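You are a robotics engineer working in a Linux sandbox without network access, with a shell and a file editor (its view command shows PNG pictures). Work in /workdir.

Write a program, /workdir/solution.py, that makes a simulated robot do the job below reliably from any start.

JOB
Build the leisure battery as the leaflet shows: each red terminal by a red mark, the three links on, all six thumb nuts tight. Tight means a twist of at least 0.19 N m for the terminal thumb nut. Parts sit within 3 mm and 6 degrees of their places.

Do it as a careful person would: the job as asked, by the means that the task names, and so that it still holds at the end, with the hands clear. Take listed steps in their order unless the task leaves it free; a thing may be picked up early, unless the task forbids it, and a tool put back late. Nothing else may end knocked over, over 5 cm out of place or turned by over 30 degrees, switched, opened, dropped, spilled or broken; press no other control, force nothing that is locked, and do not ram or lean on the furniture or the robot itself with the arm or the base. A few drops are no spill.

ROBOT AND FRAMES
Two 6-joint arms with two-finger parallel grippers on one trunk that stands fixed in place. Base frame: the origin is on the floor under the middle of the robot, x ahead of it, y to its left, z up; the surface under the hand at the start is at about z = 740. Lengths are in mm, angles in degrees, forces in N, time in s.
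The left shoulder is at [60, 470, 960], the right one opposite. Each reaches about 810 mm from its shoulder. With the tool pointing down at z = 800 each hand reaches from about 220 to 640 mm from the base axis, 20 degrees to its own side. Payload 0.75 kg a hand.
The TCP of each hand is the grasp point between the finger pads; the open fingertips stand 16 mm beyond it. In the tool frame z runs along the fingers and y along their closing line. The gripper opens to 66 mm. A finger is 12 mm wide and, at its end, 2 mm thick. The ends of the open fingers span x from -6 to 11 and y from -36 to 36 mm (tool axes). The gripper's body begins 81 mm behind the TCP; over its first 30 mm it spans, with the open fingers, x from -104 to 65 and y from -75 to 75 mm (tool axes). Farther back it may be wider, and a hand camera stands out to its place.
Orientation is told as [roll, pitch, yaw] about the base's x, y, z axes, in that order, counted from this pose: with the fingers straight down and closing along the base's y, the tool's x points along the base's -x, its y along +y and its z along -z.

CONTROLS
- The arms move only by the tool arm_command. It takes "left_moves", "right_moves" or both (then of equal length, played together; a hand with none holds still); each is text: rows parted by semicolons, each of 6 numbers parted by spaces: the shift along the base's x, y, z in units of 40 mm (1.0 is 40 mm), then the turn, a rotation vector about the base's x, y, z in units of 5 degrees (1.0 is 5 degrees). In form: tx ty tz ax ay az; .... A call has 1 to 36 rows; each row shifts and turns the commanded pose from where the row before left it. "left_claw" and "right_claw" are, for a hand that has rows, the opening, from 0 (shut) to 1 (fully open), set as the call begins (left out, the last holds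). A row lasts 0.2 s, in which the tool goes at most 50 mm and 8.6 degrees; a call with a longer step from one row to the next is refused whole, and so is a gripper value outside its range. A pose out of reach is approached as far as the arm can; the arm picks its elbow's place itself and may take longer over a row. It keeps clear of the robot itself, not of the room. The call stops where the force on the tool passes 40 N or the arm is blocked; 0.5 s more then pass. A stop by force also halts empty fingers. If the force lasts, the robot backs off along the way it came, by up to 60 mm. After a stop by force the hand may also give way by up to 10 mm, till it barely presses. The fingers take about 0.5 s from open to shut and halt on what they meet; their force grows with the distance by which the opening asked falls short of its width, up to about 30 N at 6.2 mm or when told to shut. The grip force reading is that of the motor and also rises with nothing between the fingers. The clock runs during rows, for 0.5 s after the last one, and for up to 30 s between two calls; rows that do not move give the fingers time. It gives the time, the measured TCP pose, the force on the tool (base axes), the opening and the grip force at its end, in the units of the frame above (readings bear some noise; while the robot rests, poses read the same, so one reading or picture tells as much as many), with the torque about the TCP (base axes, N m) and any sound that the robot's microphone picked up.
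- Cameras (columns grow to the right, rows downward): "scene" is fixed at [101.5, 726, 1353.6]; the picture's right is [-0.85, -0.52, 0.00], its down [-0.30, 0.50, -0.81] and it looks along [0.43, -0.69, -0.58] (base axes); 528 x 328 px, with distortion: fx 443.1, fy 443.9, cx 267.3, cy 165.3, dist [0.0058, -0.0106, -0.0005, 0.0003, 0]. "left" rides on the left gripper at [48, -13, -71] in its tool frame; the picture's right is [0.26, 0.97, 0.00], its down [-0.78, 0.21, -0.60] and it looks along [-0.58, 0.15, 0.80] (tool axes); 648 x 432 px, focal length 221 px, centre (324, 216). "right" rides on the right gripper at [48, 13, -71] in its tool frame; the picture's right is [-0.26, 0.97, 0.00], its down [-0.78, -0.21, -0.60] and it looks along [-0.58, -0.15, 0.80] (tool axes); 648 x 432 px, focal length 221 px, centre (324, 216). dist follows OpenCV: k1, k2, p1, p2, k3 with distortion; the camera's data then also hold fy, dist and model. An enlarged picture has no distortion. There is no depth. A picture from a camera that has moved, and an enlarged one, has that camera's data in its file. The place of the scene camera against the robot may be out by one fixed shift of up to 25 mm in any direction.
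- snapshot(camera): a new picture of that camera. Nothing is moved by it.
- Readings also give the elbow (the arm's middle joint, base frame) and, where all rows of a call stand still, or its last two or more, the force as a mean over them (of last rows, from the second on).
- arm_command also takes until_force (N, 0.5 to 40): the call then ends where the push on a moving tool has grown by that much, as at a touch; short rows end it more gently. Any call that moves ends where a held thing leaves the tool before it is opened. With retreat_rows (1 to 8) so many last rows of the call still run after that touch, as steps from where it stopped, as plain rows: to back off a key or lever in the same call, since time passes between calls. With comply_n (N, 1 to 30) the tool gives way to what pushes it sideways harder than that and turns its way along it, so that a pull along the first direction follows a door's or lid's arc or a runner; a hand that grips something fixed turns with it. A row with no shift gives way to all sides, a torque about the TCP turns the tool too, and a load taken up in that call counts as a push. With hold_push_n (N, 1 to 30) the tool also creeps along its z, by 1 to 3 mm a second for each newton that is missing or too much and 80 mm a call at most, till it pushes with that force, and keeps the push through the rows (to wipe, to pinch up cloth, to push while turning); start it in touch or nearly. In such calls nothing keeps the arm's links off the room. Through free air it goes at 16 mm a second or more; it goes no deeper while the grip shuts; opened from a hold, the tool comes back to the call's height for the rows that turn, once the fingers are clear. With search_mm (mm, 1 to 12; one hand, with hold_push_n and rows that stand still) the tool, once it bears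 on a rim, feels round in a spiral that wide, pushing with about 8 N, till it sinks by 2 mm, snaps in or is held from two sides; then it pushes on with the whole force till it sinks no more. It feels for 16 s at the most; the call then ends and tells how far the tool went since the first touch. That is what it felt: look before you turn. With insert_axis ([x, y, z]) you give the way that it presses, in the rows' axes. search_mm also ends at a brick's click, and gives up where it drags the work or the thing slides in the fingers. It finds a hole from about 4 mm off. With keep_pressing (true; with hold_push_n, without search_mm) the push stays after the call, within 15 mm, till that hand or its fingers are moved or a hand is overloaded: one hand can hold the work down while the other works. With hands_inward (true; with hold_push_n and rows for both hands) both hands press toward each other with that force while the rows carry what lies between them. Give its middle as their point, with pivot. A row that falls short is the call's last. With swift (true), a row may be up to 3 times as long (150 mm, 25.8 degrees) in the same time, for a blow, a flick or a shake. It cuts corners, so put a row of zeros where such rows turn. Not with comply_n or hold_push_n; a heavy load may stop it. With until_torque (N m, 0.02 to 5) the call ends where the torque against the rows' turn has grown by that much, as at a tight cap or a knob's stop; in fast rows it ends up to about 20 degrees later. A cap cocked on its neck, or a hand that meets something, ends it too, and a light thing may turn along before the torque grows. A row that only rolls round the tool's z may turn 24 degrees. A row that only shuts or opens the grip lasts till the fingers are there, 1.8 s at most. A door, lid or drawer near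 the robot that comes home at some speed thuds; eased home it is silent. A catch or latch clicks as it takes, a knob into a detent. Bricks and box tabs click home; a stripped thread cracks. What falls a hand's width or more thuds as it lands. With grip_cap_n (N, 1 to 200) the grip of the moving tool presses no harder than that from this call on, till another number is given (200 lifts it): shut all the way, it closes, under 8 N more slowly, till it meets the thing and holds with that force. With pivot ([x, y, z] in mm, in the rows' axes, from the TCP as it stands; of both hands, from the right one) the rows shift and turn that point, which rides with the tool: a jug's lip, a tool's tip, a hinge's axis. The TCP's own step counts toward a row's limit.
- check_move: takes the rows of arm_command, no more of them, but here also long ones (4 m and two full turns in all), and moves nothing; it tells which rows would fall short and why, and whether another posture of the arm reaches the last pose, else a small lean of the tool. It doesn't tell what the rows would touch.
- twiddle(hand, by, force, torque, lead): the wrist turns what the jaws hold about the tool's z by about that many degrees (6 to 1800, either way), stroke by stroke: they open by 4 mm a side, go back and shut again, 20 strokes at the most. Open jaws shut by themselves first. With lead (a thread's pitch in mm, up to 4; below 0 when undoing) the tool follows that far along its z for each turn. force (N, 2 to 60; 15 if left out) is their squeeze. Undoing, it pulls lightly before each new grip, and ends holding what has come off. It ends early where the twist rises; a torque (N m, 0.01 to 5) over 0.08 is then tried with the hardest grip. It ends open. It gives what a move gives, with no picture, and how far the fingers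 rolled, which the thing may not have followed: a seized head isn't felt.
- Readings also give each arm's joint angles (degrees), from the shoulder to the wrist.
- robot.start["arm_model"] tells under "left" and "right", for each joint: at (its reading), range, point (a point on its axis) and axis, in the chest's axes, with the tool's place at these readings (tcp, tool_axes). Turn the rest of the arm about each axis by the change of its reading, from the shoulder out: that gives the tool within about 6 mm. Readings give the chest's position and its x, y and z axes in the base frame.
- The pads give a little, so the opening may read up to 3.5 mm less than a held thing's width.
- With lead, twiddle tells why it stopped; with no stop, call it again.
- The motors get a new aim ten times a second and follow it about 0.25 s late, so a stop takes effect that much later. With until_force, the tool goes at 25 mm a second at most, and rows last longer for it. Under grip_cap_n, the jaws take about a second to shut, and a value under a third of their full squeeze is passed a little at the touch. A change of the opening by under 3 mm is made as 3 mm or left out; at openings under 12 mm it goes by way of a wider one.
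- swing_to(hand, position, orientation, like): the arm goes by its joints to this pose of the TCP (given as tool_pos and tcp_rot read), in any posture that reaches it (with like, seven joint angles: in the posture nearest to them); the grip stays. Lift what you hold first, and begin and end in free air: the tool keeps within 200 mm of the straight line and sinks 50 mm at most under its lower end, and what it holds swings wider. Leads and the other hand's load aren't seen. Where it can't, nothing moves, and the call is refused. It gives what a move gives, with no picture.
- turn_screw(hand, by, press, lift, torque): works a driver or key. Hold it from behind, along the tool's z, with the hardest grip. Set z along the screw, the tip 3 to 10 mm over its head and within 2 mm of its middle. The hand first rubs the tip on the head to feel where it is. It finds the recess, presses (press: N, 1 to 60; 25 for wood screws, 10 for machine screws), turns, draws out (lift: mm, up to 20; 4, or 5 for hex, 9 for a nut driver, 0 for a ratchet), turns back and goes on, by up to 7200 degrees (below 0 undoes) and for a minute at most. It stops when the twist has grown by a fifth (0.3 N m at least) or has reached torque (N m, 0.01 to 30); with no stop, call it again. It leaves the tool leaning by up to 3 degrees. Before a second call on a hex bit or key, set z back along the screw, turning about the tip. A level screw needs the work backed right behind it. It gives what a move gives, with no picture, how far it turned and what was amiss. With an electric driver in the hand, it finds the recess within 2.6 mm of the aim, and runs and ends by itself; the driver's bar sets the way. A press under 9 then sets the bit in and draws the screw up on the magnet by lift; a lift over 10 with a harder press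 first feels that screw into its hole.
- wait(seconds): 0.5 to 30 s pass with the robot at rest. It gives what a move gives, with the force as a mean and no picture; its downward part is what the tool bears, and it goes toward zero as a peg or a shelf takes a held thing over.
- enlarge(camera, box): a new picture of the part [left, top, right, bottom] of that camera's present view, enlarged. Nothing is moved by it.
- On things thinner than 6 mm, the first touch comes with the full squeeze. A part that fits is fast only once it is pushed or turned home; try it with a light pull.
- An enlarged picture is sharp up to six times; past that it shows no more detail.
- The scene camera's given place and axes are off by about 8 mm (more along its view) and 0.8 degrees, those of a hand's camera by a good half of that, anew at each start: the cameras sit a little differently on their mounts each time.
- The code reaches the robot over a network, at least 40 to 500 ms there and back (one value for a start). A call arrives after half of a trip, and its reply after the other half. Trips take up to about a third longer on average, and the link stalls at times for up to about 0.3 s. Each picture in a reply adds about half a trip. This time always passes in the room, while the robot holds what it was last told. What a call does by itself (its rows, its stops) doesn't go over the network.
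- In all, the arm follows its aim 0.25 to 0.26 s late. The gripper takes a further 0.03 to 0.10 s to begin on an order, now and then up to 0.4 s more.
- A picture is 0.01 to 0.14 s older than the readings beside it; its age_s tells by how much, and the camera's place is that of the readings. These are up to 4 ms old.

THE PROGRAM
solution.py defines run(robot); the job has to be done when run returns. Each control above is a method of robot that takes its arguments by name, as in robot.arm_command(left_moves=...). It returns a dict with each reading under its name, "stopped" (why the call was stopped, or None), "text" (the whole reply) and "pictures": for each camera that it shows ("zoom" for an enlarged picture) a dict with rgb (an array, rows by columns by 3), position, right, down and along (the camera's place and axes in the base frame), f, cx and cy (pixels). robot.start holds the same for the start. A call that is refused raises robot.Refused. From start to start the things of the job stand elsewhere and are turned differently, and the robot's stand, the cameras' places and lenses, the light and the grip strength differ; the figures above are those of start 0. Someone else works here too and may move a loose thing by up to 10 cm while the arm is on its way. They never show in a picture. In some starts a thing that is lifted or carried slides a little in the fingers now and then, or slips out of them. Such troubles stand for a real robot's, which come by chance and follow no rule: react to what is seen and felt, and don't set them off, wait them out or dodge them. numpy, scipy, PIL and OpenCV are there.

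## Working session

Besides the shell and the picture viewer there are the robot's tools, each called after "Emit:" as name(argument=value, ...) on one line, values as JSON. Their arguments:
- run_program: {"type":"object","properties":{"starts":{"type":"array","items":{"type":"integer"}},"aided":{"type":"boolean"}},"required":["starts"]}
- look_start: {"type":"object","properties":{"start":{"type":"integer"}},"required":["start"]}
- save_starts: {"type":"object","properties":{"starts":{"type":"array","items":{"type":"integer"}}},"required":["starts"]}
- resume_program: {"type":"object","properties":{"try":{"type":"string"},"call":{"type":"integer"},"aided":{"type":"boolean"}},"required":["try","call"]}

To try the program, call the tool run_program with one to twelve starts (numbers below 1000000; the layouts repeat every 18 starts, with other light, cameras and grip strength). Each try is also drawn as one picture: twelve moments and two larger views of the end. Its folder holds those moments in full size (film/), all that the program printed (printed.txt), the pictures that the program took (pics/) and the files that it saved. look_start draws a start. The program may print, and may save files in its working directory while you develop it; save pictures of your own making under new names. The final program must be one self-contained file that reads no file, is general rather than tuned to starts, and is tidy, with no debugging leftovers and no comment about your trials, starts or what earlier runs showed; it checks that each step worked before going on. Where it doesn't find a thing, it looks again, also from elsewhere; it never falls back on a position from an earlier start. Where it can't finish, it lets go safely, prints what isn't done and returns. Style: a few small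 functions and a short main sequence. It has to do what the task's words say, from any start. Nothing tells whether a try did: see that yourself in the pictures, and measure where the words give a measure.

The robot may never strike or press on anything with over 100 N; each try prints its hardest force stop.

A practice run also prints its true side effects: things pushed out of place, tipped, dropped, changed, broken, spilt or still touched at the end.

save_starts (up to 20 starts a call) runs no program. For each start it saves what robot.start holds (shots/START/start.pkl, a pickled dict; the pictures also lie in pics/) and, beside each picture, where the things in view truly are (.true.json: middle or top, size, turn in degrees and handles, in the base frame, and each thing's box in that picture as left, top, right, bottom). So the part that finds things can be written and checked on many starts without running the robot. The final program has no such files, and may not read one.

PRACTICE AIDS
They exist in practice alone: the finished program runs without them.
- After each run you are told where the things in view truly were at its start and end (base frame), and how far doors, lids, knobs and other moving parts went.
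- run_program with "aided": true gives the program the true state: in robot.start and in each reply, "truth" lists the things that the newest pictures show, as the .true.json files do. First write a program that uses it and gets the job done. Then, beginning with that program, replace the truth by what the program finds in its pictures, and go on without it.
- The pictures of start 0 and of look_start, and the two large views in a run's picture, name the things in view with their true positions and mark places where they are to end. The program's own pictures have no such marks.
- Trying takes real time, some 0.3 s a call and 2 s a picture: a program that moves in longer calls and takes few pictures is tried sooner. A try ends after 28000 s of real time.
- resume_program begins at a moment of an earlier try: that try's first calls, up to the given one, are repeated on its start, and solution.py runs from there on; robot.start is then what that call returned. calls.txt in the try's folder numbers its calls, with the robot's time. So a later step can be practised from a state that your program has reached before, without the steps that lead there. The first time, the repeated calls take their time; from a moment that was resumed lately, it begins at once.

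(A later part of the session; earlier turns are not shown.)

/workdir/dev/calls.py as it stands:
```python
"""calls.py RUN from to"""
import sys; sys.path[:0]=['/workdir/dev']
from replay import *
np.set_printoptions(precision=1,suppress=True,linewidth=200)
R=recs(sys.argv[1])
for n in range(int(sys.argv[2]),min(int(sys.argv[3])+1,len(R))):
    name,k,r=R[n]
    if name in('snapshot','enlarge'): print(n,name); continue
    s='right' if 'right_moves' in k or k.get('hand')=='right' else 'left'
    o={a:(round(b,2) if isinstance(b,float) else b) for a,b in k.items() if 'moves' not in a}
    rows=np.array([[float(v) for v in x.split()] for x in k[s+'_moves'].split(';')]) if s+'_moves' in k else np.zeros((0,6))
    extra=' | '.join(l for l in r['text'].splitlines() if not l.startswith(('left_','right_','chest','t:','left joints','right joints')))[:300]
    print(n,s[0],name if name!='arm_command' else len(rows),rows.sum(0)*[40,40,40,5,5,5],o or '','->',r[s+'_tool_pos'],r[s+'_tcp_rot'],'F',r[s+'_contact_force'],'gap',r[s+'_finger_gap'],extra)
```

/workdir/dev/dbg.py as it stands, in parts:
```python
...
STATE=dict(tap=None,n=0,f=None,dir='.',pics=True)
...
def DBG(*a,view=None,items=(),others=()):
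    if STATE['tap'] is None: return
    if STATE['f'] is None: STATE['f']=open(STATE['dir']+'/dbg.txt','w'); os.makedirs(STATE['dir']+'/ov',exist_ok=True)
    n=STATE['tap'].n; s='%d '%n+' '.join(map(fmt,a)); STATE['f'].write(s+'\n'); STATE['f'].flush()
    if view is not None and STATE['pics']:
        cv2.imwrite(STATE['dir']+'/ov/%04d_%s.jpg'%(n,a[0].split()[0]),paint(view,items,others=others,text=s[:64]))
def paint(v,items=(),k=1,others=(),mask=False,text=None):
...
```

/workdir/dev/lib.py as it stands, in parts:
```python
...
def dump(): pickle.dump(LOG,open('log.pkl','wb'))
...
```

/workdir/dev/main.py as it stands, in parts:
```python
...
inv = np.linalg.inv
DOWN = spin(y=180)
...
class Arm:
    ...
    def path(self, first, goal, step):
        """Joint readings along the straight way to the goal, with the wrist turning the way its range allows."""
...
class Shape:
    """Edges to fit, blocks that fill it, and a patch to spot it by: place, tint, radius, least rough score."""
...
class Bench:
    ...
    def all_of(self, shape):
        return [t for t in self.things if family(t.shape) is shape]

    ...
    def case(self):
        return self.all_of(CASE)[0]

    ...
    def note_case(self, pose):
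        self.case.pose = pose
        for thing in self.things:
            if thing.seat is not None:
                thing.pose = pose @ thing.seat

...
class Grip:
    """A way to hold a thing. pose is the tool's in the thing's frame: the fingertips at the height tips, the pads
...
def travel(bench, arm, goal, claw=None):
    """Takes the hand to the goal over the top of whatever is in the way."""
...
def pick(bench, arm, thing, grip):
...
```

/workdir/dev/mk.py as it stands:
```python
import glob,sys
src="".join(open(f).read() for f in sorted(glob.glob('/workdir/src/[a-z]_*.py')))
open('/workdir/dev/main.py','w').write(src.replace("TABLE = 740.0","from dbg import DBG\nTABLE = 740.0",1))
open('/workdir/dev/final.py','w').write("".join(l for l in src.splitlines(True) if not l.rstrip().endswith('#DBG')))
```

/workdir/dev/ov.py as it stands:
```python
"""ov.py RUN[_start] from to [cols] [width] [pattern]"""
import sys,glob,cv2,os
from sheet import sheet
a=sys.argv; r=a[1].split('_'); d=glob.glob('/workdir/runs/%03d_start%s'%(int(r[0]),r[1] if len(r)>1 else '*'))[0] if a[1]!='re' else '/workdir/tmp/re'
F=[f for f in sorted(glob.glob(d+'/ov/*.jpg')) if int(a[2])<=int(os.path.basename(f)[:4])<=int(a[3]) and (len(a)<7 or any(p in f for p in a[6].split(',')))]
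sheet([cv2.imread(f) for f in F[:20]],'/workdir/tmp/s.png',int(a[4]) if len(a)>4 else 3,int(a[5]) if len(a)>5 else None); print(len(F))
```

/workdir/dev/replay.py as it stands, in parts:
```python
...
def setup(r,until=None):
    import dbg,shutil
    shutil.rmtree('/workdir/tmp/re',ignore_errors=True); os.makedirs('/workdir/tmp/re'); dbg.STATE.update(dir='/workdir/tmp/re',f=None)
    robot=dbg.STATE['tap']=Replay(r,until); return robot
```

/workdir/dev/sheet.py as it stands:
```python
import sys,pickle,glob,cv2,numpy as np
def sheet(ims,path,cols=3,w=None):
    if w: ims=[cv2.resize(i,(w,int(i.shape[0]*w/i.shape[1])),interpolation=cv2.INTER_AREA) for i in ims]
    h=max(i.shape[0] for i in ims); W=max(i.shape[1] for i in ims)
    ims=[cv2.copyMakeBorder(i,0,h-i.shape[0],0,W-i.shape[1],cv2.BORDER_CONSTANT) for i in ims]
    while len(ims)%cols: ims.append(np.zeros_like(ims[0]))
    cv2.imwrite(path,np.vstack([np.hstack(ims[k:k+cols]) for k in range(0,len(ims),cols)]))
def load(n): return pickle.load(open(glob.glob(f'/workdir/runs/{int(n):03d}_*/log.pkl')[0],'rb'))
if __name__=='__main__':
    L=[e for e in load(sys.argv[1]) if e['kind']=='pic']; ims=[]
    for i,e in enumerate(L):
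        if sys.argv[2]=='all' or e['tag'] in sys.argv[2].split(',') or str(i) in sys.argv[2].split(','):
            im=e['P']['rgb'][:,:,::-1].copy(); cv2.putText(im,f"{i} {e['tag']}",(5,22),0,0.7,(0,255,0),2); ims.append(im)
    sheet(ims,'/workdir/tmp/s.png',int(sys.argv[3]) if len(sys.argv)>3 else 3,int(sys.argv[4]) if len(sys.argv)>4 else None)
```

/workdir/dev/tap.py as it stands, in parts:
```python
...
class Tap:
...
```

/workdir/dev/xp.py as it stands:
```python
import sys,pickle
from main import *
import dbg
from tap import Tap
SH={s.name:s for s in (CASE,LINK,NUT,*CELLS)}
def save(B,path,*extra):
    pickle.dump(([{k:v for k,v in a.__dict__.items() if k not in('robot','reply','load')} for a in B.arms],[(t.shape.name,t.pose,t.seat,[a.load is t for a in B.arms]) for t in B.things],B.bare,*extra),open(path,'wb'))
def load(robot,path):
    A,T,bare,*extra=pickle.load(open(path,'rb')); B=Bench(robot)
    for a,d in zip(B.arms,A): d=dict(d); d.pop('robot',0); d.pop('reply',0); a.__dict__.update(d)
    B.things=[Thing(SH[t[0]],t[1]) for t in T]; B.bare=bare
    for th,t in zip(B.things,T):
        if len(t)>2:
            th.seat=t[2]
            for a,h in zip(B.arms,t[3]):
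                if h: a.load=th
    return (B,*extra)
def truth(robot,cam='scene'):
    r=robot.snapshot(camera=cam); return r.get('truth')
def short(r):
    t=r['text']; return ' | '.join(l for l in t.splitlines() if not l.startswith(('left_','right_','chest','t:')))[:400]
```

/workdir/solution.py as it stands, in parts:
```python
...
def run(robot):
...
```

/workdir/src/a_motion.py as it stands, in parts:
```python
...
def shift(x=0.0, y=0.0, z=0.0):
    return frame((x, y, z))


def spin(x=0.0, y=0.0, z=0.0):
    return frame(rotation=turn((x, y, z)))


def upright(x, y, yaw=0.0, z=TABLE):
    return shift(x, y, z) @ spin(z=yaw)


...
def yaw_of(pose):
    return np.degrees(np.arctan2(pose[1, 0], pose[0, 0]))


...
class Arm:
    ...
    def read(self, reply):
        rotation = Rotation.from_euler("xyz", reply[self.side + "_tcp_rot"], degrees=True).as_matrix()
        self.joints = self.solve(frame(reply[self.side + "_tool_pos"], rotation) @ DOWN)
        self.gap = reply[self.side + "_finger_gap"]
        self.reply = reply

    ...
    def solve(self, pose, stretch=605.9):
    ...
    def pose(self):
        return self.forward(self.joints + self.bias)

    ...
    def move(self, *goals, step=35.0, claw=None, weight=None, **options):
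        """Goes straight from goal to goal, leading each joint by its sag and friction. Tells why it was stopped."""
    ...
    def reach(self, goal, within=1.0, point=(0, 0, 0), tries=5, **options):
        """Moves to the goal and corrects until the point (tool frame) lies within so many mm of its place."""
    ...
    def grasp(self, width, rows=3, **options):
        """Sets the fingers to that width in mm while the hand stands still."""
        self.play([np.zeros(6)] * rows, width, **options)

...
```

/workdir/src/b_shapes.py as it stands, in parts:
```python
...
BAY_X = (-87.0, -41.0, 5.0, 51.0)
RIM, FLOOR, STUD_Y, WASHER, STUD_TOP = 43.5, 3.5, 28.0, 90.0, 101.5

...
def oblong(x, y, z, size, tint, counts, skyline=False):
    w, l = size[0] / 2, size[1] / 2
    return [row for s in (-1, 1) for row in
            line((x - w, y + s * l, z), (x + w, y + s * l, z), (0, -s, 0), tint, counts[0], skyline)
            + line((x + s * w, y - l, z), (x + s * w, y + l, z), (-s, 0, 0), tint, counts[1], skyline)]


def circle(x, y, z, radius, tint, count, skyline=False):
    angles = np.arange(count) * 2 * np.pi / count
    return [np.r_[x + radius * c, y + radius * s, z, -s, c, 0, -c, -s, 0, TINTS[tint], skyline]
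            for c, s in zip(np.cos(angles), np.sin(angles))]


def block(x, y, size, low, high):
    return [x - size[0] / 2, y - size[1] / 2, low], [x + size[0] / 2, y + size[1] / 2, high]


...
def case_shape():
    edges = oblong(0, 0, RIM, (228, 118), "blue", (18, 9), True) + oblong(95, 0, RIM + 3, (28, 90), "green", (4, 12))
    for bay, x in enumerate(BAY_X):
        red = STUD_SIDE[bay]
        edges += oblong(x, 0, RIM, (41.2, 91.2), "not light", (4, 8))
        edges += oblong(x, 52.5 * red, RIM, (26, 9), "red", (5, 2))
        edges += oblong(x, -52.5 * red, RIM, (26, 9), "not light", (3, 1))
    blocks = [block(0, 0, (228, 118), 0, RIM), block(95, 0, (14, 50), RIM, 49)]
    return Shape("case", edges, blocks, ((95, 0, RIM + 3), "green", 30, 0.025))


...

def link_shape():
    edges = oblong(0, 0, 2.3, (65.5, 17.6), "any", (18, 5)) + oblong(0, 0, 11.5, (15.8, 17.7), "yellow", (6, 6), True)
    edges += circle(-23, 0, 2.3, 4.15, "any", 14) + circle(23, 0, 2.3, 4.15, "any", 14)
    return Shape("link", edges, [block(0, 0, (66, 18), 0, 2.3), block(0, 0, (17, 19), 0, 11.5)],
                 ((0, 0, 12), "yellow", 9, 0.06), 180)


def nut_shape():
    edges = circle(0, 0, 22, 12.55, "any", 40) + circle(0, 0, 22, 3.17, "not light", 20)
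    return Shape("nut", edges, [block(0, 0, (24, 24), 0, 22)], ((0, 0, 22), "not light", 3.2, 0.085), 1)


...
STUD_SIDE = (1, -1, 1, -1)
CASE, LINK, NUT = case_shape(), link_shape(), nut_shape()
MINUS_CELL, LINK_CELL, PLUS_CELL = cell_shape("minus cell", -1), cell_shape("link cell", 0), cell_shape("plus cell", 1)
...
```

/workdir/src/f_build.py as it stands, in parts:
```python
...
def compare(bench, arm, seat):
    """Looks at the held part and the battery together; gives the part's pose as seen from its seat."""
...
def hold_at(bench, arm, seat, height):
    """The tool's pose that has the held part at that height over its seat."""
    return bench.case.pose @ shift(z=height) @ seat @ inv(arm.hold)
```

View /workdir/tmp/s.png

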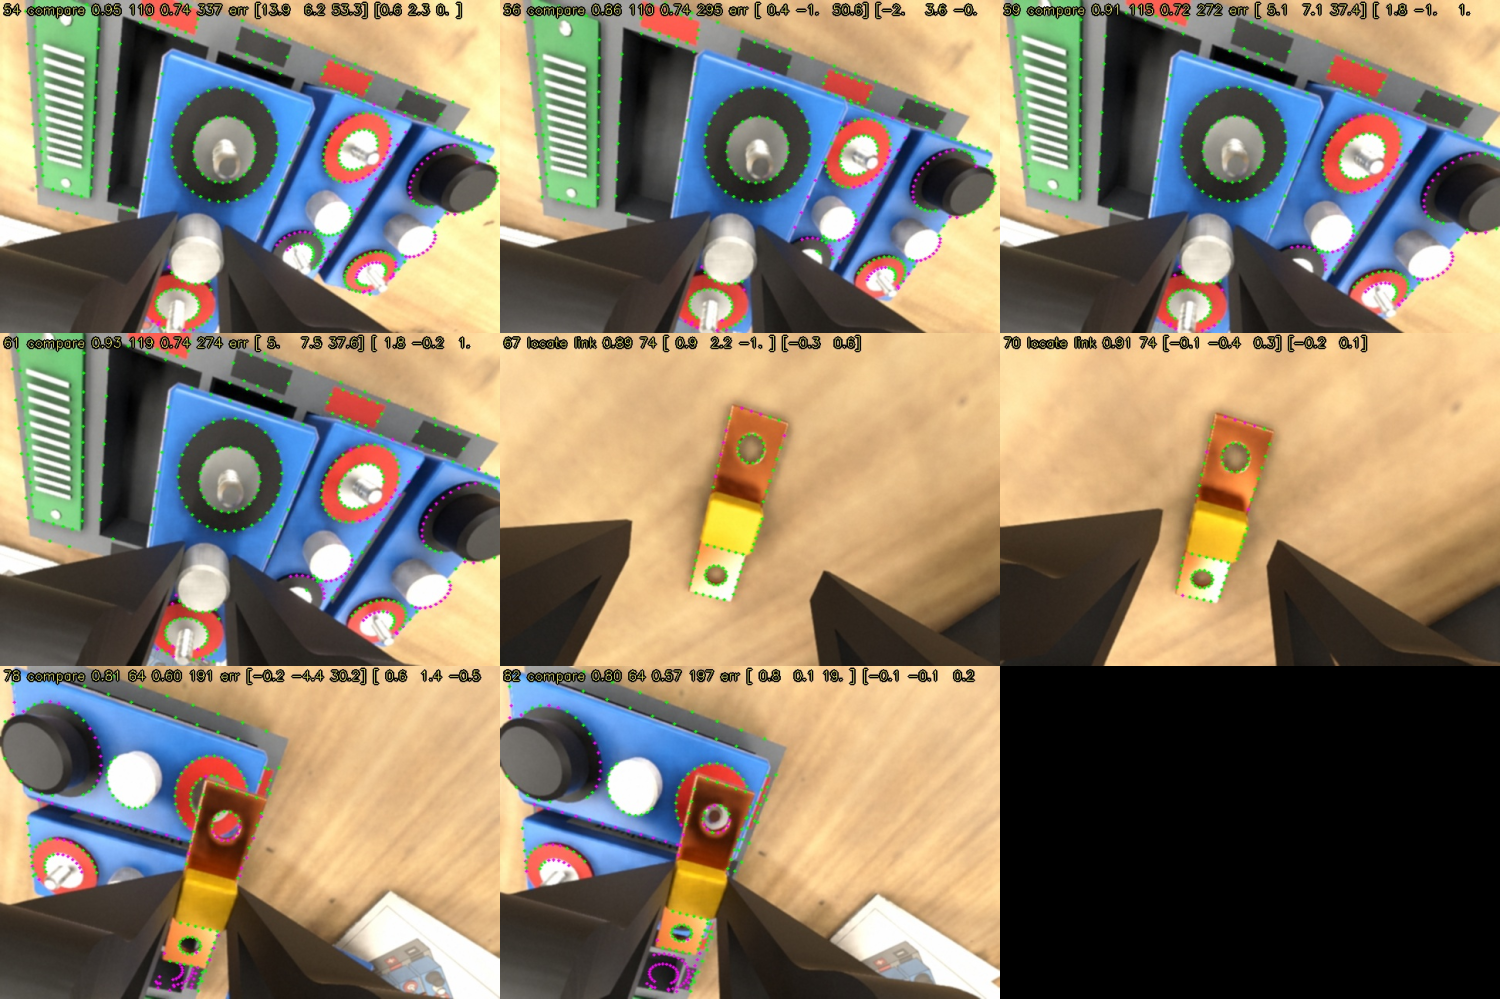

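```bash
cd /workdir; cat > tmp/t2.py <<'E'
import sys; sys.path[:0]=['/workdir/dev','/workdir']
from replay import *
import main,dbg,solution,xp
from main import *
robot=setup('20'); dbg.STATE['pics']=False
solution.Tap=lambda r:r; solution.save=lambda *a:None
V=[]; old=main.DBG
def grab(*a,view=None,items=(),**k):
    if view is not None: V.append((robot.n,a[0],view,[(s.name,s.edges.copy(),s.blocks.copy(),view.to_camera@p if a[0]!='x' else p) for s,p in items]))
main.DBG=grab
solution.run(robot)
for v in V: v[2].arm=None
pickle.dump(V,open('/workdir/tmp/v20.pkl','wb'))
n,_,v,items=[x for x in V if x[0]==54][0]
v.to_camera=v.camera=np.eye(4)
cv2.imwrite('/workdir/tmp/s.png',dbg.paint(v,[(Shape(n,e,b),p) for n,e,b,p in items],3)[200:1150,850:])
E
python3 tmp/t2.py; python3 dev/calls.py 20 28 34;  python3 dev/calls.py 20 56 61
```

```text
82
28 enlarge
29 l 2 [-5.6  6.9  3.9  0.5 -1.  -0.3]  -> [491.2, 268.3, 886.5] [-1.7, -1.6, -169.3] F [8.0, -3.9, -7.0] gap 15.5 
30 l 2 [ 2.3 -3.9  8.9 -0.9 -0.2  0.1]  -> [492.4, 265.7, 892.2] [-1.2, -1.8, -169.3] F [1.5, -0.4, -9.1] gap 15.5 
31 l 13 [ -1.4   4.3 -26.2  -2.   -2.7   0.2]  -> [491.1, 267.5, 881.4] [1.8, 1.4, -169.1] F [0.0, 1.5, 2.8] gap 15.5 
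32 enlarge
33 l 10 [ -4.7   6.2 -63.7   1.6   1.9   0.7]  -> [490.4, 268.5, 881.1] [2.2, 1.8, -169.1] F [-3.6, 1.3, -0.3] gap 15.5 stops so far: 1, the hardest at 48 N | stopped in row 5 (left hand): the force on the tool passed its limit at 48 N (the readings are from after the stop); the commanded pose is now the measured one
34 enlarge
56 enlarge
57 l 2 [ 1.6  1.4 12.1 -1.7 -2.3  0.2]  -> [504.4, 224.0, 890.0] [-0.7, 2.1, 10.3] F [8.8, -4.9, -7.2] gap 15.5 stops so far: 1, the hardest at 48 N
58 l 13 [  0.9   1.6 -19.1  -2.3  -2.9   0.4]  -> [506.9, 224.2, 882.6] [-4.4, -1.3, 11.1] F [4.2, -2.4, 1.8] gap 15.5 stops so far: 1, the hardest at 48 N
59 enlarge
60 l 10 [ -8.5   5.3 -66.8   2.1   4.7  -1.1]  -> [507.6, 223.5, 882.5] [-4.8, -1.4, 11.0] F [-4.4, 1.2, 1.7] gap 15.8 stops so far: 2, the hardest at 48 N | stopped in row 7 (left hand): the force on the tool passed its limit at 46 N (the readings are from after the stop); the commanded pose is now the measured one
61 enlarge
```

View /workdir/tmp/s.png

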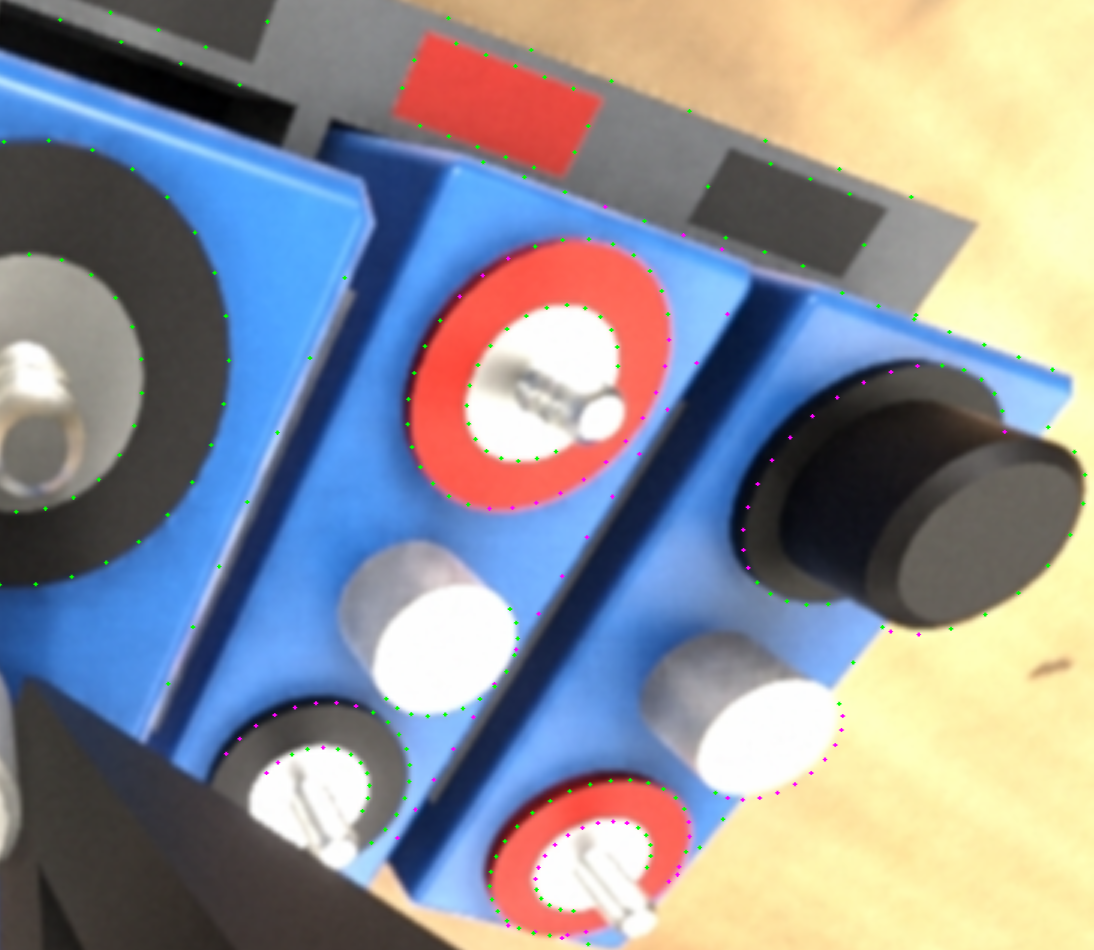

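```bash
cd /workdir; python3 - <<'E'
p='src/b_shapes.py'; s=open(p).read()
s=s.replace("43.5, 3.5, 28.0, 90.0, 101.5","47.0, 7.0, 28.0, 93.5, 105.0").replace("RIM + 3","RIM + 2").replace("block(95, 0, (14, 50), RIM, 49)","block(95, 0, (14, 50), RIM, 49.5)")
open(p,'w').write(s)
p='src/f_build.py'; s=open(p).read()
s+='''

def lower(bench, arm, seat, end, step=3.0):
    """Creeps down towards that height over the seat, righting the aim at each step. Gives the height reached."""
    def offset():
        return (inv(bench.case.pose @ seat) @ arm.pose @ arm.hold)[:3, 3]
    stalls = 0
    while offset()[2] > end and stalls < 3:
        height = offset()[2]
        if arm.move(hold_at(bench, arm, seat, height - step), step=step):
            break
        stalls = stalls + 1 if height - offset()[2] < 1 else 0
        DBG("lower", offset(), np.array(arm.reply[arm.side + "_contact_force"]))  #DBG
    return offset()[2]
'''
open(p,'w').write(s)
E
cat > solution.py <<'E'
import sys,pickle; sys.path[:0]=['/workdir/dev']
from xp import *
def run(robot):
    robot=dbg.STATE['tap']=Tap(robot); B,rel=load(robot,'/workdir/tmp/state.pkl'); L,R=B.arms
    for a in B.arms: a.usual_bias=a.bias
    L.load=[t for t in B.things if t.shape is MINUS_CELL][0]; L.hold=rel; L.weight=1
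    for bay,shape in enumerate((MINUS_CELL,LINK_CELL,LINK_CELL)):
        seat=shift(BAY_X[bay],0,FLOOR)@spin(z=90-90*STUD_SIDE[bay])
        if bay:
            cell=[t for t in B.things if t.shape is shape and t.seat is None][0]
            g=min((Grip(y,0,83,16,34,19,2) for y in(90,-90)),key=lambda g:max(abs(L.solve(cell.pose@g.pose)[5]),abs(L.solve(B.case.pose@seat@g.pose)[5])))
            pick(B,L,cell,g); travel(B,L,hold_at(B,L,shift(20)@seat,60))
        ok=0
        for k in range(8):
            compare(B,L,seat); L.reach(hold_at(B,L,seat,50),2,L.hold[:3,3],step=10,tries=2)
            compare(B,L,seat); h=lower(B,L,seat,30); DBG('RESULT',bay,h); ok+=h<31
            if ok==3: break
            L.reach(hold_at(B,L,seat,50),3,L.hold[:3,3],step=10,tries=3)
        lower(B,L,seat,-5,8); e=compare(B,L,seat)
        L.grasp(34); L.load.seat=seat; L.load=None; B.note_case(B.case.pose); L.move(shift(z=35)@L.pose,step=12,weight=0)
    link=min(B.all_of(LINK),key=lambda t:np.hypot(*(t.pose[:2,3]-L.shoulder[:2]))); seat=shift(-64,28,WASHER)
    gs=[(Grip(y,0,2.5,18,36,11),s) for y in(0,180) for s in(seat,seat@spin(z=180))]
    g,seat=min(gs,key=lambda gs:max(abs(L.solve(link.pose@gs[0].pose)[5]),abs(L.solve(B.case.pose@gs[1]@gs[0].pose)[5])))
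    pick(B,L,link,g); travel(B,L,hold_at(B,L,seat,30))
    for k in range(6):
        compare(B,L,seat); L.reach(hold_at(B,L,seat,19),1.5,L.hold[:3,3],step=10,tries=2)
        compare(B,L,seat); h=lower(B,L,seat,-3,2.5); DBG('RESULT link',h); compare(B,L,seat)
        L.reach(hold_at(B,L,seat,20),3,L.hold[:3,3],step=6,tries=3)
    save(B,'/workdir/tmp/state2.pkl',seat); print(robot.n)
E
python3 dev/mk.py
```

```text
(no output)
```

Emit:
resume_program(try="012_start5", call=101)

```text
start 5: the program ran to its end; ended at 638 s after 313 calls; force stops 2, the hardest at 42 N; side effects: leisure link is still touched; picture: runs/021_start5/film.png
truly, at the start (base frame, mm): cell case middle [500.0, 233.0, 764.0], turned -78.0 degrees; minus end cell middle [430.0, 565.0, 791.0], turned -95.0 degrees; link cell middle [342.0, 462.0, 789.0], turned -118.0 degrees; link cell middle [341.0, 284.0, 789.0], turned -36.0 degrees; plus end cell middle [603.0, 540.0, 791.0], turned -11.0 degrees; copper cell link middle [349.0, 178.0, 746.0], turned -52.0 degrees; copper cell link middle [479.0, 47.0, 746.0], turned -95.0 degrees; copper cell link middle [545.0, 8.0, 746.0], turned -105.0 degrees; terminal thumb nut middle [267.0, -125.0, 751.0], turned -123.0 degrees; terminal thumb nut middle [333.0, -85.0, 751.0], turned -7.0 degrees; terminal thumb nut middle [363.0, 5.0, 751.0], turned -109.0 degrees; terminal thumb nut middle [415.0, -13.0, 751.0], turned -55.0 degrees; terminal thumb nut middle [525.0, -141.0, 751.0], turned 28.0 degrees; terminal thumb nut middle [488.0, -23.0, 751.0], turned 12.0 degrees; large burner lid middle [380.0, -240.0, 747.0], turned -90.0 degrees; small burner crown middle [366.0, -327.0, 750.0], turned -130.0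 degrees
truly, at the end (base frame, mm): cell case middle [497.0, 234.0, 764.0], turned -78.0 degrees; minus end cell middle [480.0, 320.0, 798.0], turned -78.0 degrees; link cell middle [489.0, 275.0, 796.0], turned 102.0 degrees; link cell middle [341.0, 285.0, 789.0], turned -37.0 degrees; plus end cell middle [603.0, 540.0, 791.0], turned -11.0 degrees; copper cell link middle [512.0, 305.0, 854.0], turned -78.0 degrees; copper cell link middle [479.0, 47.0, 746.0], turned -95.0 degrees; copper cell link middle [545.0, 8.0, 746.0], turned -105.0 degrees; terminal thumb nut middle [267.0, -125.0, 751.0], turned -123.0 degrees; terminal thumb nut middle [333.0, -85.0, 751.0], turned -7.0 degrees; terminal thumb nut middle [363.0, 5.0, 751.0], turned -109.0 degrees; terminal thumb nut middle [415.0, -13.0, 751.0], turned -55.0 degrees; terminal thumb nut middle [525.0, -141.0, 751.0], turned 28.0 degrees; terminal thumb nut middle [488.0, -23.0, 751.0], turned 12.0 degrees; battery leaflet middle [726.0, 107.0, 873.0], turned -81.0 degrees; small burner crown middle [366.0, -327.0, 750.0], turned -130.0 degrees
313
```

```bash
cd /workdir; grep -e RESULT -e locate runs/021_start5/dbg.txt | cut -c1-130;  sed -n '/grasp link [0-9]/,$p' runs/021_start5/dbg.txt | grep -v reach | cut -c1-110 | head -60;  tail -1 runs/021_start5/calls.txt
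```

```text
11 RESULT 0 26.59
23 RESULT 0 27.57
35 RESULT 0 28.32
48 locate link cell 0.96 160 [ 1.3  0.3 -1.1] [-0.5  0. ]
50 locate link cell 0.94 156 [ 0.7 -0.  -0. ] [-0.3 -0.1]
69 RESULT 1 35.38
86 RESULT 1 34.54
99 RESULT 1 35.35
112 RESULT 1 28.19
127 RESULT 1 26.10
139 RESULT 1 28.65
153 locate link cell 0.97 160 [-0.3  5.2 -1. ] [-0.2 -1.2]
155 locate link cell 0.92 155 [ 0.1  0.9 -0.1] [-0.1 -0.2]
176 RESULT 2 26.67
188 RESULT 2 28.09
202 RESULT 2 28.32
214 locate link 0.96 74 [0.1 3.7 1.7] [-0.2  0. ]
216 locate link 0.91 74 [-0.1 -0.  -0.1] [-0.1 -0. ]
239 RESULT link -2.02
250 RESULT link 14.58
261 RESULT link 11.89
279 RESULT link -2.20
297 RESULT link -1.36
311 RESULT link -1.25
222 grasp link 17.30 [1.5 0.1 0.7]
226 compare 0.79 66 0.54 197 err [ 0.7  1.4 30.2] [-0.8  0.8  1. ] hold [ 0.8  0.2 18. ]
228 compare 0.80 65 0.49 207 err [-0.  -1.8 19. ] [ 0.4 -0.2 -0.2] hold [ 0.4  0.4 18.5]
229 lower [-1.  -0.6 16.2] [ 6.5 -1.3 -1. ]
230 lower [-0.5  2.2 13.1] [-1.4  0.3  1.3]
231 lower [-1.9 -0.1 10.1] [ 0.2 -1.2  0.7]
232 lower [-0.8 -0.1  7.5] [ 0.1 -2.1  1.8]
233 lower [-0.9  1.   5.9] [-4.6  1.1 -0.3]
234 lower [-0.5  0.2  4.1] [-3.7 -1.   1.3]
235 lower [-0.6 -0.7  1.7] [-0.7 -1.7  2.3]
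236 lower [-0.6 -0.4 -1.4] [ 0.8 -1.4  1.1]
237 lower [-0.5 -0.3 -1.6] [-6.1  1.4  3.9]
238 lower [-0.4 -0.8 -1.9] [ 0.6 -2.  13.3]
239 lower [-0.3 -0.9 -2. ] [-0.2 -2.  15.1]
239 RESULT link -2.02
240 compare 0.60 65 0.51 193 err [ 0.6 -0.9  0.5] [-0.   3.7  0.5] hold [-0.  -0.1 17.5]
243 compare 0.65 65 0.56 218 err [-0. -1. 18.] [ 1.8  3.6 -1.2] hold [-0.1  0.3 17.7]
246 compare 0.66 65 0.60 206 err [ 1.9  0.7 17.9] [ 0.9 -6.7  0.9] hold [ 1.5  0.2 16.9]
247 lower [ 0.9 -0.8 15.2] [ 5.7 -1.4 -1.4]
248 lower [ 0.4 -1.3 14.8] [-2.3  1.2  4.8]
249 lower [ 0.1 -0.9 14.7] [-4.4  2.7  3.9]
250 lower [ 0.  -0.9 14.6] [-0.3  0.5  8.7]
250 RESULT link 14.58
251 compare 0.81 64 0.51 187 err [-0.  -1.7 14.4] [-1.9 -0.5  0.9] hold [ 1.   0.1 17.4]
254 compare 0.77 66 0.53 198 err [ 1.  -1.  20.1] [-0.8 -0.8  0.4] hold [ 0.9  0.1 17.6]
256 compare 0.77 66 0.48 209 err [-0.1 -2.  18.8] [ 0.8  1.3 -0.7] hold [ 0.3  0.4 18.5]
257 lower [ 0.3  0.6 14.7] [1.3 0.6 1.5]
258 lower [-0.8 -0.5 12.8] [-0.3 -0.1  0.8]
259 lower [-0.9 -0.8 12.4] [ 1.3 -0.6  7.2]
260 lower [-0.8 -0.5 12. ] [-2.3  0.8  6.1]
261 lower [-0.8 -0.7 11.9] [-3.6 -0.3  9.9]
261 RESULT link 11.89
262 compare 0.80 64 0.51 190 err [ 0.6 -1.1 13.3] [-0.5  0.9  0.4] hold [ 0.9  0.  17.3]
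265 compare 0.89 66 0.45 220 err [-1.3  0.  18.5] [0.1 0.2 0.3] hold [ 0.3  0.1 18.1]
268 compare 0.88 66 0.49 219 err [-1.2 -2.2 19.6] [ 0.3  0.3 -0.7] hold [ 0.2  0.4 18.4]
269 lower [ 0.3  0.6 15.1] [ 3.9 -1.5 -2.1]
270 lower [ 0.6 -0.  13.3] [1.2 0.2 1.9]
271 lower [-2.   0.4 10.5] [-4.8  3.3  0.8]
272 lower [ 0.4 -0.1  7. ] [ 5.6 -2.  -2.3]
273 lower [0.4 0.1 6. ] [-0.9 -0.4  1.4]
274 lower [-0.3 -0.2  2.2] [-3.1  0.2  1.8]
275 lower [-0.   0.1  0.4] [ 1.  -0.4  1.8]
276 lower [-0.1  0.1 -1.4] [-0.1  0.2  4.7]
277 lower [-0.2 -0.7 -2. ] [0.7 0.3 9. ]
278 lower [-0.2 -0.9 -2.1] [ 0.5  0.2 10.9]
279 lower [-0.2 -0.9 -2.2] [-1.3  1.  14.4]
279 RESULT link -2.20
280 compare 0.67 64 0.54 204 err [ 0.3 -1.1 -0.3] [-0.8  0.7  0.3] hold [ 0.2  0.1 17.6]
283 compare 0.80 66 0.54 214 err [ 0.2 -0.8 20.2] [ 1.5 -0.4 -0.5] hold [ 0.1  0.3 18.2]
286 compare 0.83 65 0.54 217 err [ 0.4  0.8 21.3] [-0.6 -0.8  0.4] hold [ 0.3  0.1 17.8]
287 lower [ 1.2 -1.  18.1] [-5.5  1.4 -0.7]
288 lower [-1.5 -0.3 15.3] [ 1.  -0.9  1.2]
289 lower [ 0.6  0.2 12.7] [-1.1  0.1  1.1]
290 lower [-1.   2.1  9. ] [-1.1  0.8  1.2]
291 lower [ 0.8 -0.1  6.5] [-1.4 -0.1  0.6]
292 lower [-0.2 -0.5  4.7] [-4.   0.3  1.8]
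293 lower [-0.5 -0.4  2. ] [ 0.2 -0.2  1.4]
294 lower [ 0.4 -0.4 -0.8] [-1.8  0.   0.9]
295 lower [ 0.3 -0.6 -1.1] [-1.4  1.1  7.5]
296 lower [ 0.1 -0.8 -1.3] [-0.7 -0.4 13.4]
414 637.9 s arm_command
```

```bash
cd /workdir; python3 dev/calls.py 21 154 166 | cut -c1-230; python3 dev/calls.py 21 1 313 | grep 'stopped in' | cut -c1-260; sed -n '/^6[0-9] /p' runs/021_start5/dbg.txt | grep -v reach| cut -c1-120; python3 dev/ov.py 21 226 283 4 400 0228,0240,0243,0246,0251,0262,0265,0280
```

```text
154 l 2 [ -1.9   6.5 -32.2   1.5   1.3   0.5] {'left_claw': 0.52} -> [340.2, 282.7, 857.3] [-1.1, 0.9, 52.5] F [0.1, -1.1, 3.2] gap 33.5 stops so far: 1, the hardest at 42 N
155 enlarge
156 l 4 [ -0.9  -1.4 -20.6   0.3  -0.6  -0.6]  -> [340.0, 281.7, 837.7] [-1.3, 0.0, 52.2] F [0.1, -0.7, 1.5] gap 33.5 stops so far: 1, the hardest at 42 N
157 l 2 [ 0.9  1.8 -1.1 -0.5  0.3  0.3]  -> [341.0, 281.7, 837.0] [-1.7, 0.8, 52.1] F [0.4, 0.3, 11.1] gap 33.1 stops so far: 1, the hardest at 42 N
158 l 2 [-3.   1.3 -0.5  1.2  0.3 -0.1]  -> [339.9, 281.7, 837.0] [-1.5, 0.2, 52.5] F [0.5, -1.7, 6.6] gap 33.8 stops so far: 1, the hardest at 42 N
159 l 2 [ 2.4  1.6  0.3 -0.2  0.1 -0.2]  -> [340.0, 281.9, 837.0] [-1.4, 0.1, 51.9] F [0.1, -0.9, 4.0] gap 33.8 stops so far: 1, the hardest at 42 N
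160 l 3 [0. 0. 0. 0. 0. 0.] {'left_claw': 0.0} -> [340.0, 283.4, 837.1] [-1.1, 0.0, 51.8] F [0.4, 0.4, 0.9] gap 15.5 stops so far: 2, the hardest at 42 N | stopped in row 1 (left hand): the force on the tool passed its limit at 40
161 l 3 [12.7 -8.6 42.3 -2.4 -3.5  0. ]  -> [350.7, 275.7, 872.1] [-4.3, -0.1, 51.9] F [1.4, -0.1, -3.3] gap 16.6 stops so far: 2, the hardest at 42 N
162 l 3 [-18.   13.1 -32.3   3.7   5.   -0.3]  -> [339.3, 284.3, 852.8] [-0.3, -0.1, 51.5] F [1.8, 0.0, 6.8] gap 16.6 stops so far: 2, the hardest at 42 N
163 l 8 [  2.9  -3.1 129.4  -1.9  -2.4  -0. ]  -> [339.5, 283.8, 970.7] [-1.1, 0.0, 51.5] F [1.0, 0.4, -1.9] gap 16.6 stops so far: 2, the hardest at 42 N
164 l 24 [167.6 -69.1  -5.9   2.9  -1.4 -42. ]  -> [504.9, 211.3, 967.8] [-0.5, -2.1, 9.6] F [-6.6, 2.8, -0.8] gap 16.6 stops so far: 2, the hardest at 42 N
165 l 5 [  3.7   1.3 -69.8  -0.5   1.4  -0.1]  -> [509.6, 214.8, 900.3] [-0.8, -1.3, 9.3] F [0.1, -0.2, 2.1] gap 16.6 stops so far: 2, the hardest at 42 N
166 enlarge
147 l 3 [-0.5  0.6 -8.2  0.3  0.3  0.8]  -> [489.6, 270.3, 844.2] [1.3, -2.0, -171.2] F [-1.2, 0.5, 3.4] gap 15.5 stops so far: 1, the hardest at 42 N | stopped in row 3 (left hand): the force on the tool passed its limit at 42 N (the readings are from after t
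160 l 3 [0. 0. 0. 0. 0. 0.] {'left_claw': 0.0} -> [340.0, 283.4, 837.1] [-1.1, 0.0, 51.8] F [0.4, 0.4, 0.9] gap 15.5 stops so far: 2, the hardest at 42 N | stopped in row 1 (left hand): the force on the tool passed its limit at 40 N (the readings are from afte
60 compare 0.92 118 0.69 216 err [-21.6  -2.2  57.2] [-0.5  0.8 -0.1] hold [  1.3   0.6 100. ]
62 compare 0.90 117 0.77 222 err [ 0.4 -1.  47.6] [ 0.1 -0.1  0.2] hold [  1.5   1.  100.1]
63 lower [ 1.2 -0.7 44. ] [-2.5  0.7 -4.4]
64 lower [-1. -0. 41.] [-0.4 -0.6 -3.2]
65 lower [-0.7 -0.5 38.7] [ 0.6 -0.6 -3.1]
66 lower [-0.  -0.7 36.6] [ 0.3 -0.8  1. ]
67 lower [-0.7 -0.9 36.1] [-0.3 -0.2  4.6]
68 lower [-1.  -1.1 35.3] [-1.3  0.  11. ]
69 lower [-1.  -0.8 35.4] [-4.5  3.   6.2]
69 RESULT 1 35.38
8
```

View /workdir/tmp/s.png

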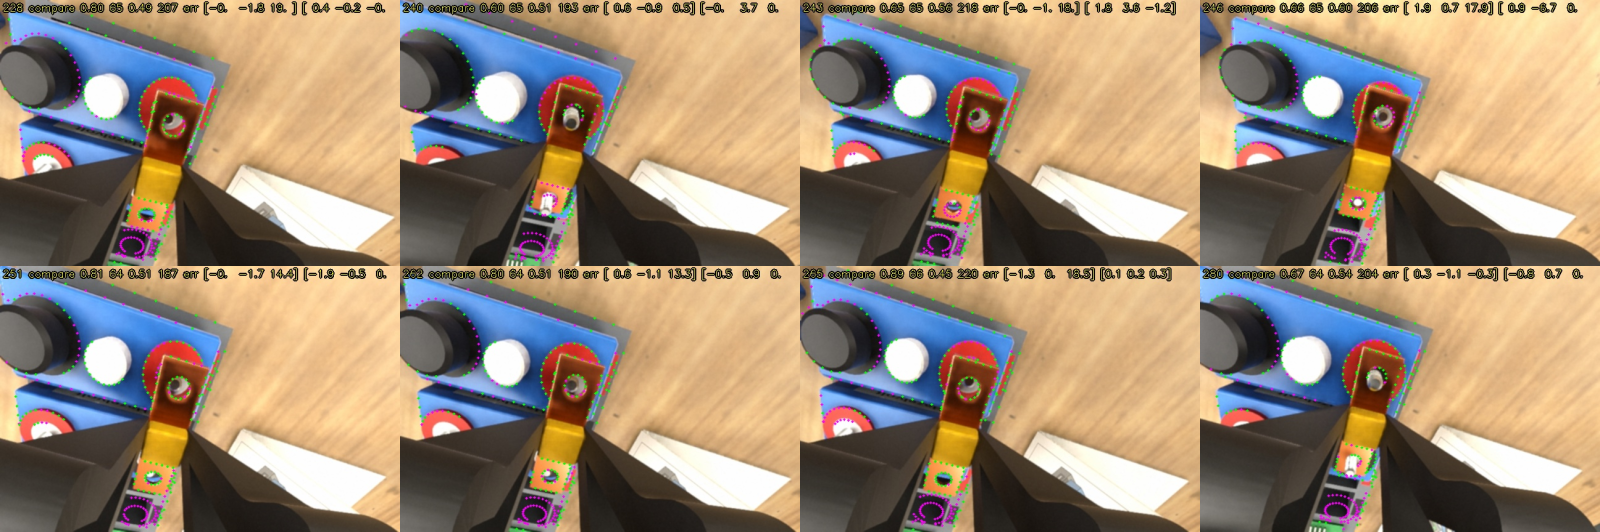

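```bash
cd /workdir; python3 dev/calls.py 21 217 223 | cut -c1-150; python3 - <<'E'
p='src/b_shapes.py'; s=open(p).read()
a=s.index("def link_shape"); b=s.index("def nut_shape")
s=s[:a]+'''def link_shape():
    edges = oblong(0, 0, 2.3, (65.5, 17.6), "any", (18, 5), True) + oblong(0, 0, 0, (66, 18), "any", (18, 5))
    edges += oblong(0, 0, 11.5, (15.8, 17.7), "yellow", (6, 6), True)
    edges += circle(-23, 0, 2.3, -4.15, "any", 20, True) + circle(23, 0, 2.3, -4.15, "any", 20, True)
    return Shape("link", edges, [block(0, 0, (66, 18), 0, 2.3), block(0, 0, (17, 19), 0, 11.5)],
                 ((0, 0, 12), "yellow", 9, 0.06), 180)


'''+s[b:]
open(p,'w').write(s)
E
cat > solution.py <<'E'
import sys,pickle; sys.path[:0]=['/workdir/dev']
from xp import *
def run(robot):
    robot=dbg.STATE['tap']=Tap(robot); B,seat=load(robot,'/workdir/tmp/state2.pkl'); L,R=B.arms
    c=[t for t in B.things if t.seat is not None and abs(t.seat[0,3]-5)<1][0]; c.seat=None; c.pose=upright(341,285,-37)
    for k in range(5):
        compare(B,L,seat); L.reach(hold_at(B,L,seat,17),1.5,L.hold[:3,3],step=10,tries=2)
        compare(B,L,seat); h=lower(B,L,seat,1,2.5); DBG('RESULT link',h); compare(B,L,seat)
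        if h<3: break
        L.reach(hold_at(B,L,seat,20),3,L.hold[:3,3],step=6,tries=3)
    L.grasp(30); L.load.seat=seat; L.load=None; B.note_case(B.case.pose); L.move(shift(z=35)@L.pose,step=12)
    nut=min(B.all_of(NUT),key=lambda t:np.hypot(*(t.pose[:2,3]-L.shoulder[:2]))); nut.pose=upright(*nut.pose[:2,3],-50)
    pick(B,L,nut,Grip(0,0,13.5,25,40,9,1)); seat=shift(-87,28,WASHER+2.5)@spin(z=-yaw_of(B.case.pose))
    travel(B,L,hold_at(B,L,seat,28))
    def nutfix():
        e=compare(B,L,seat); h=L.hold; L.hold=h@spin(z=-yaw_of(DOWN@h))
    nutfix(); L.reach(hold_at(B,L,seat,16),1.5,L.hold[:3,3],step=10,tries=2); nutfix()
    save(B,'/workdir/tmp/state3.pkl',seat); print(robot.n)
    h=lower(B,L,seat,-3,2); nutfix()
    def tr():
        t=[x for x in truth(robot) if 'nut' in x['name'] and x['centre'][2]>780]; DBG('truth',t,[x['centre'] for x in robot.last['truth'] if 'minus' in x['name']])
    tr()
    for by in (360,1440,1440):
        r=robot.twiddle(hand='left',by=by,lead=1.0,torque=0.3); L.read(r); print(short(r)); tr()
E
python3 dev/mk.py
```

```text
217 l 3 [ -0.8  -2.1 -16.5   0.1  -0.1   0.6]  -> [349.7, 175.5, 758.9] [-0.8, -2.0, -53.0] F [-0.2, 0.3, 1.3] gap 35.6 stops so far: 2, the hardest a
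218 l 2 [ 2.4 -6.3  2.7 -0.8 -0.4 -0.8]  -> [352.1, 170.0, 760.3] [-1.0, -2.7, -53.8] F [-2.4, 3.1, 0.2] gap 35.6 stops so far: 2, the hardest at 42 N
219 l 2 [-1.7  5.4  6.4  0.2 -0.4  0.6]  -> [348.1, 174.8, 758.5] [-0.9, -1.9, -53.4] F [2.9, -3.4, -2.8] gap 35.6 stops so far: 2, the hardest at 42 
220 l 2 [ 6.  -3.7  2.1 -0.6 -0.6 -0.4]  -> [352.0, 172.1, 761.0] [-0.5, -2.5, -53.8] F [-1.5, 0.8, -1.5] gap 35.6 stops so far: 2, the hardest at 42 
221 l 2 [-7.3  6.9 -8.9  0.8  1.6  0.7]  -> [349.6, 174.3, 759.1] [-1.2, -2.2, -53.5] F [0.9, -1.5, -0.8] gap 35.6 stops so far: 2, the hardest at 42 
222 l 3 [0. 0. 0. 0. 0. 0.] {'left_claw': 0.0} -> [349.2, 175.1, 758.5] [-1.4, -2.2, -53.2] F [2.0, -3.1, 3.3] gap 17.3 stops so far: 2, the hardest a
223 l 3 [ 2.1 -2.2 28.  -0.5 -0.5 -0. ]  -> [347.4, 177.1, 776.2] [-1.5, -1.5, -53.4] F [0.0, -1.3, -2.3] gap 17.3 stops so far: 2, the hardest at 42 
```

Emit:
resume_program(try="021_start5", call=414, aided=true)

```text
start 5: the program ran to its end; ended at 859 s after 46 calls; force stops 2, the hardest at 42 N; side effects: none; picture: runs/022_start5/film.png
truly, at the start (base frame, mm): cell case middle [500.0, 233.0, 764.0], turned -78.0 degrees; minus end cell middle [430.0, 565.0, 791.0], turned -95.0 degrees; link cell middle [342.0, 462.0, 789.0], turned -118.0 degrees; link cell middle [341.0, 284.0, 789.0], turned -36.0 degrees; plus end cell middle [603.0, 540.0, 791.0], turned -11.0 degrees; copper cell link middle [349.0, 178.0, 746.0], turned -52.0 degrees; copper cell link middle [479.0, 47.0, 746.0], turned -95.0 degrees; copper cell link middle [545.0, 8.0, 746.0], turned -105.0 degrees; terminal thumb nut middle [267.0, -125.0, 751.0], turned -123.0 degrees; terminal thumb nut middle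 [333.0, -85.0, 751.0], turned -7.0 degrees; terminal thumb nut middle [363.0, 5.0, 751.0], turned -109.0 degrees; terminal thumb nut middle [415.0, -13.0, 751.0], turned -55.0 degrees; terminal thumb nut middle [525.0, -141.0, 751.0], turned 28.0 degrees; terminal thumb nut middle [488.0, -23.0, 751.0], turned 12.0 degrees; large burner lid middle [380.0, -240.0, 747.0], turned -90.0 degrees; small burner crown middle [366.0, -327.0, 750.0], turned -130.0 degrees
truly, at the end (base frame, mm): cell case middle [497.0, 234.0, 764.0], turned -79.0 degrees; minus end cell middle [479.0, 320.0, 798.0], turned -79.0 degrees; link cell middle [489.0, 275.0, 796.0], turned 102.0 degrees; link cell middle [341.0, 285.0, 789.0], turned -37.0 degrees; plus end cell middle [603.0, 540.0, 791.0], turned -11.0 degrees; copper cell link middle [510.0, 302.0, 837.0], turned -77.0 degrees; copper cell link middle [479.0, 47.0, 746.0], turned -95.0 degrees; copper cell link middle [545.0, 8.0, 746.0], turned -105.0 degrees; terminal thumb nut middle [267.0, -125.0, 751.0], turned -123.0 degrees; terminal thumb nut middle [333.0, -85.0, 751.0], turned -7.0 degrees; terminal thumb nut middle [506.0, 325.0, 845.0], turned -48.0 degrees; terminal thumb nut middle [415.0, -13.0, 751.0], turned -55.0 degrees; terminal thumb nut middle [525.0, -141.0, 751.0], turned 28.0 degrees; terminal thumb nut middle [488.0, -23.0, 751.0], turned 12.0 degrees; battery leaflet middle [726.0, 107.0, 873.0], turned -81.0 degrees; small burner crown middle [366.0, -327.0, 750.0], turned -130.0 degrees
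32
stops so far: 2, the hardest at 42 N | fingers rolled: 360.0 | strokes: 4
stops so far: 2, the hardest at 42 N | fingers rolled: 1070.0 | strokes: 7
stops so far: 2, the hardest at 42 N | fingers rolled: 720.0 | strokes: 5
```

```bash
cd /workdir; grep -v reach runs/022_start5/dbg.txt | cut -c1-230; python3 dev/ov.py 22 0 283 3 500
```

```text
1 compare 0.82 55 0.84 169 err [ 2.4 -0.5 16.3] [ 1.6 -2.3  0.1] hold [ 0.7  0.2 17.2]
4 compare 0.94 54 0.83 167 err [ 1.1 -0.4 18.3] [ 0.  -0.5 -0.1] hold [ 0.6  0.2 17.3]
5 lower [-1.4 -0.  15.7] [-2.2  0.4  0.2]
6 lower [ 1.   0.6 12.1] [-3.5  1.6 -0.5]
7 lower [ 0.1 -0.3  7.8] [ 1.1 -0.1  0.7]
8 lower [-0.2 -0.2  6. ] [1.2 0.1 1.9]
9 lower [-0.  -0.4  4. ] [-0.1 -1.2  2.5]
10 lower [-0.3  0.2  1. ] [ 1.7 -1.7  1.1]
10 RESULT link 0.97
11 compare 0.80 55 0.78 169 err [ 0.4 -0.5  1.1] [0.6 0.2 0.2] hold [ 0.4  0.2 17.6]
17 locate nut 0.97 60 [ 1.7 -0.5  3.3] [-0.1 -0.3]
19 locate nut 1.00 60 [-0.2  0.2  0.1] [-0.1 -0.2]
25 grasp nut 24.10 [-0.5 -0.2  1.5]
29 compare 1.00 47 0.84 192 err [ 0.9  1.4 33. ] [ 1.6  0.1 -0.6] hold [ 0.8  0.2 28.9]
32 compare 0.98 46 0.84 168 err [ 0.4  1.2 15.7] [0.5 0.3 0.6] hold [ 0.7  0.3 28.9]
33 lower [ 0.8 -0.5 12.7] [ 4.2 -1.3 -0.8]
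34 lower [-0.6 -0.1  9.9] [ 2.4 -0.7  0.2]
35 lower [-0.9 -0.2  7.5] [-3.6  0.3  1. ]
36 lower [-0.5  0.2  7.6] [-2.5  0.6  5.3]
37 lower [-0.2 -0.4  7.3] [-4.7  0.6  7.4]
38 lower [ 0.1 -0.8  7. ] [-6.   0.5  9.4]
39 compare 1.00 46 0.85 157 err [0.1 0.  6.9] [ 0.4 -0.5  0.1] hold [ 0.6  0.5 28.8]
40 truth [{'name': 'terminal thumb nut', 'centre': [507.0, 326.0, 851.0], 'size': [25.0, 25.0, 22.0], 'yaw': -62.0, 'tilt': 1, 'foot_top_z': [840.0, 862.0]}] [[480.0, 320.0, 798.0]]
42 truth [{'name': 'terminal thumb nut', 'centre': [508.0, 325.0, 850.0], 'size': [25.0, 25.0, 22.0], 'yaw': -61.0, 'tilt': 0, 'foot_top_z': [839.0, 861.0]}] [[480.0, 319.0, 798.0]]
44 truth [{'name': 'terminal thumb nut', 'centre': [506.0, 325.0, 847.0], 'size': [25.0, 25.0, 22.0], 'yaw': -48.0, 'tilt': 0, 'foot_top_z': [836.0, 858.0]}] [[479.0, 320.0, 798.0]]
46 truth [{'name': 'terminal thumb nut', 'centre': [506.0, 325.0, 845.0], 'size': [25.0, 25.0, 22.0], 'yaw': -48.0, 'tilt': 0, 'foot_top_z': [834.0, 856.0]}] [[479.0, 320.0, 798.0]]
8
```

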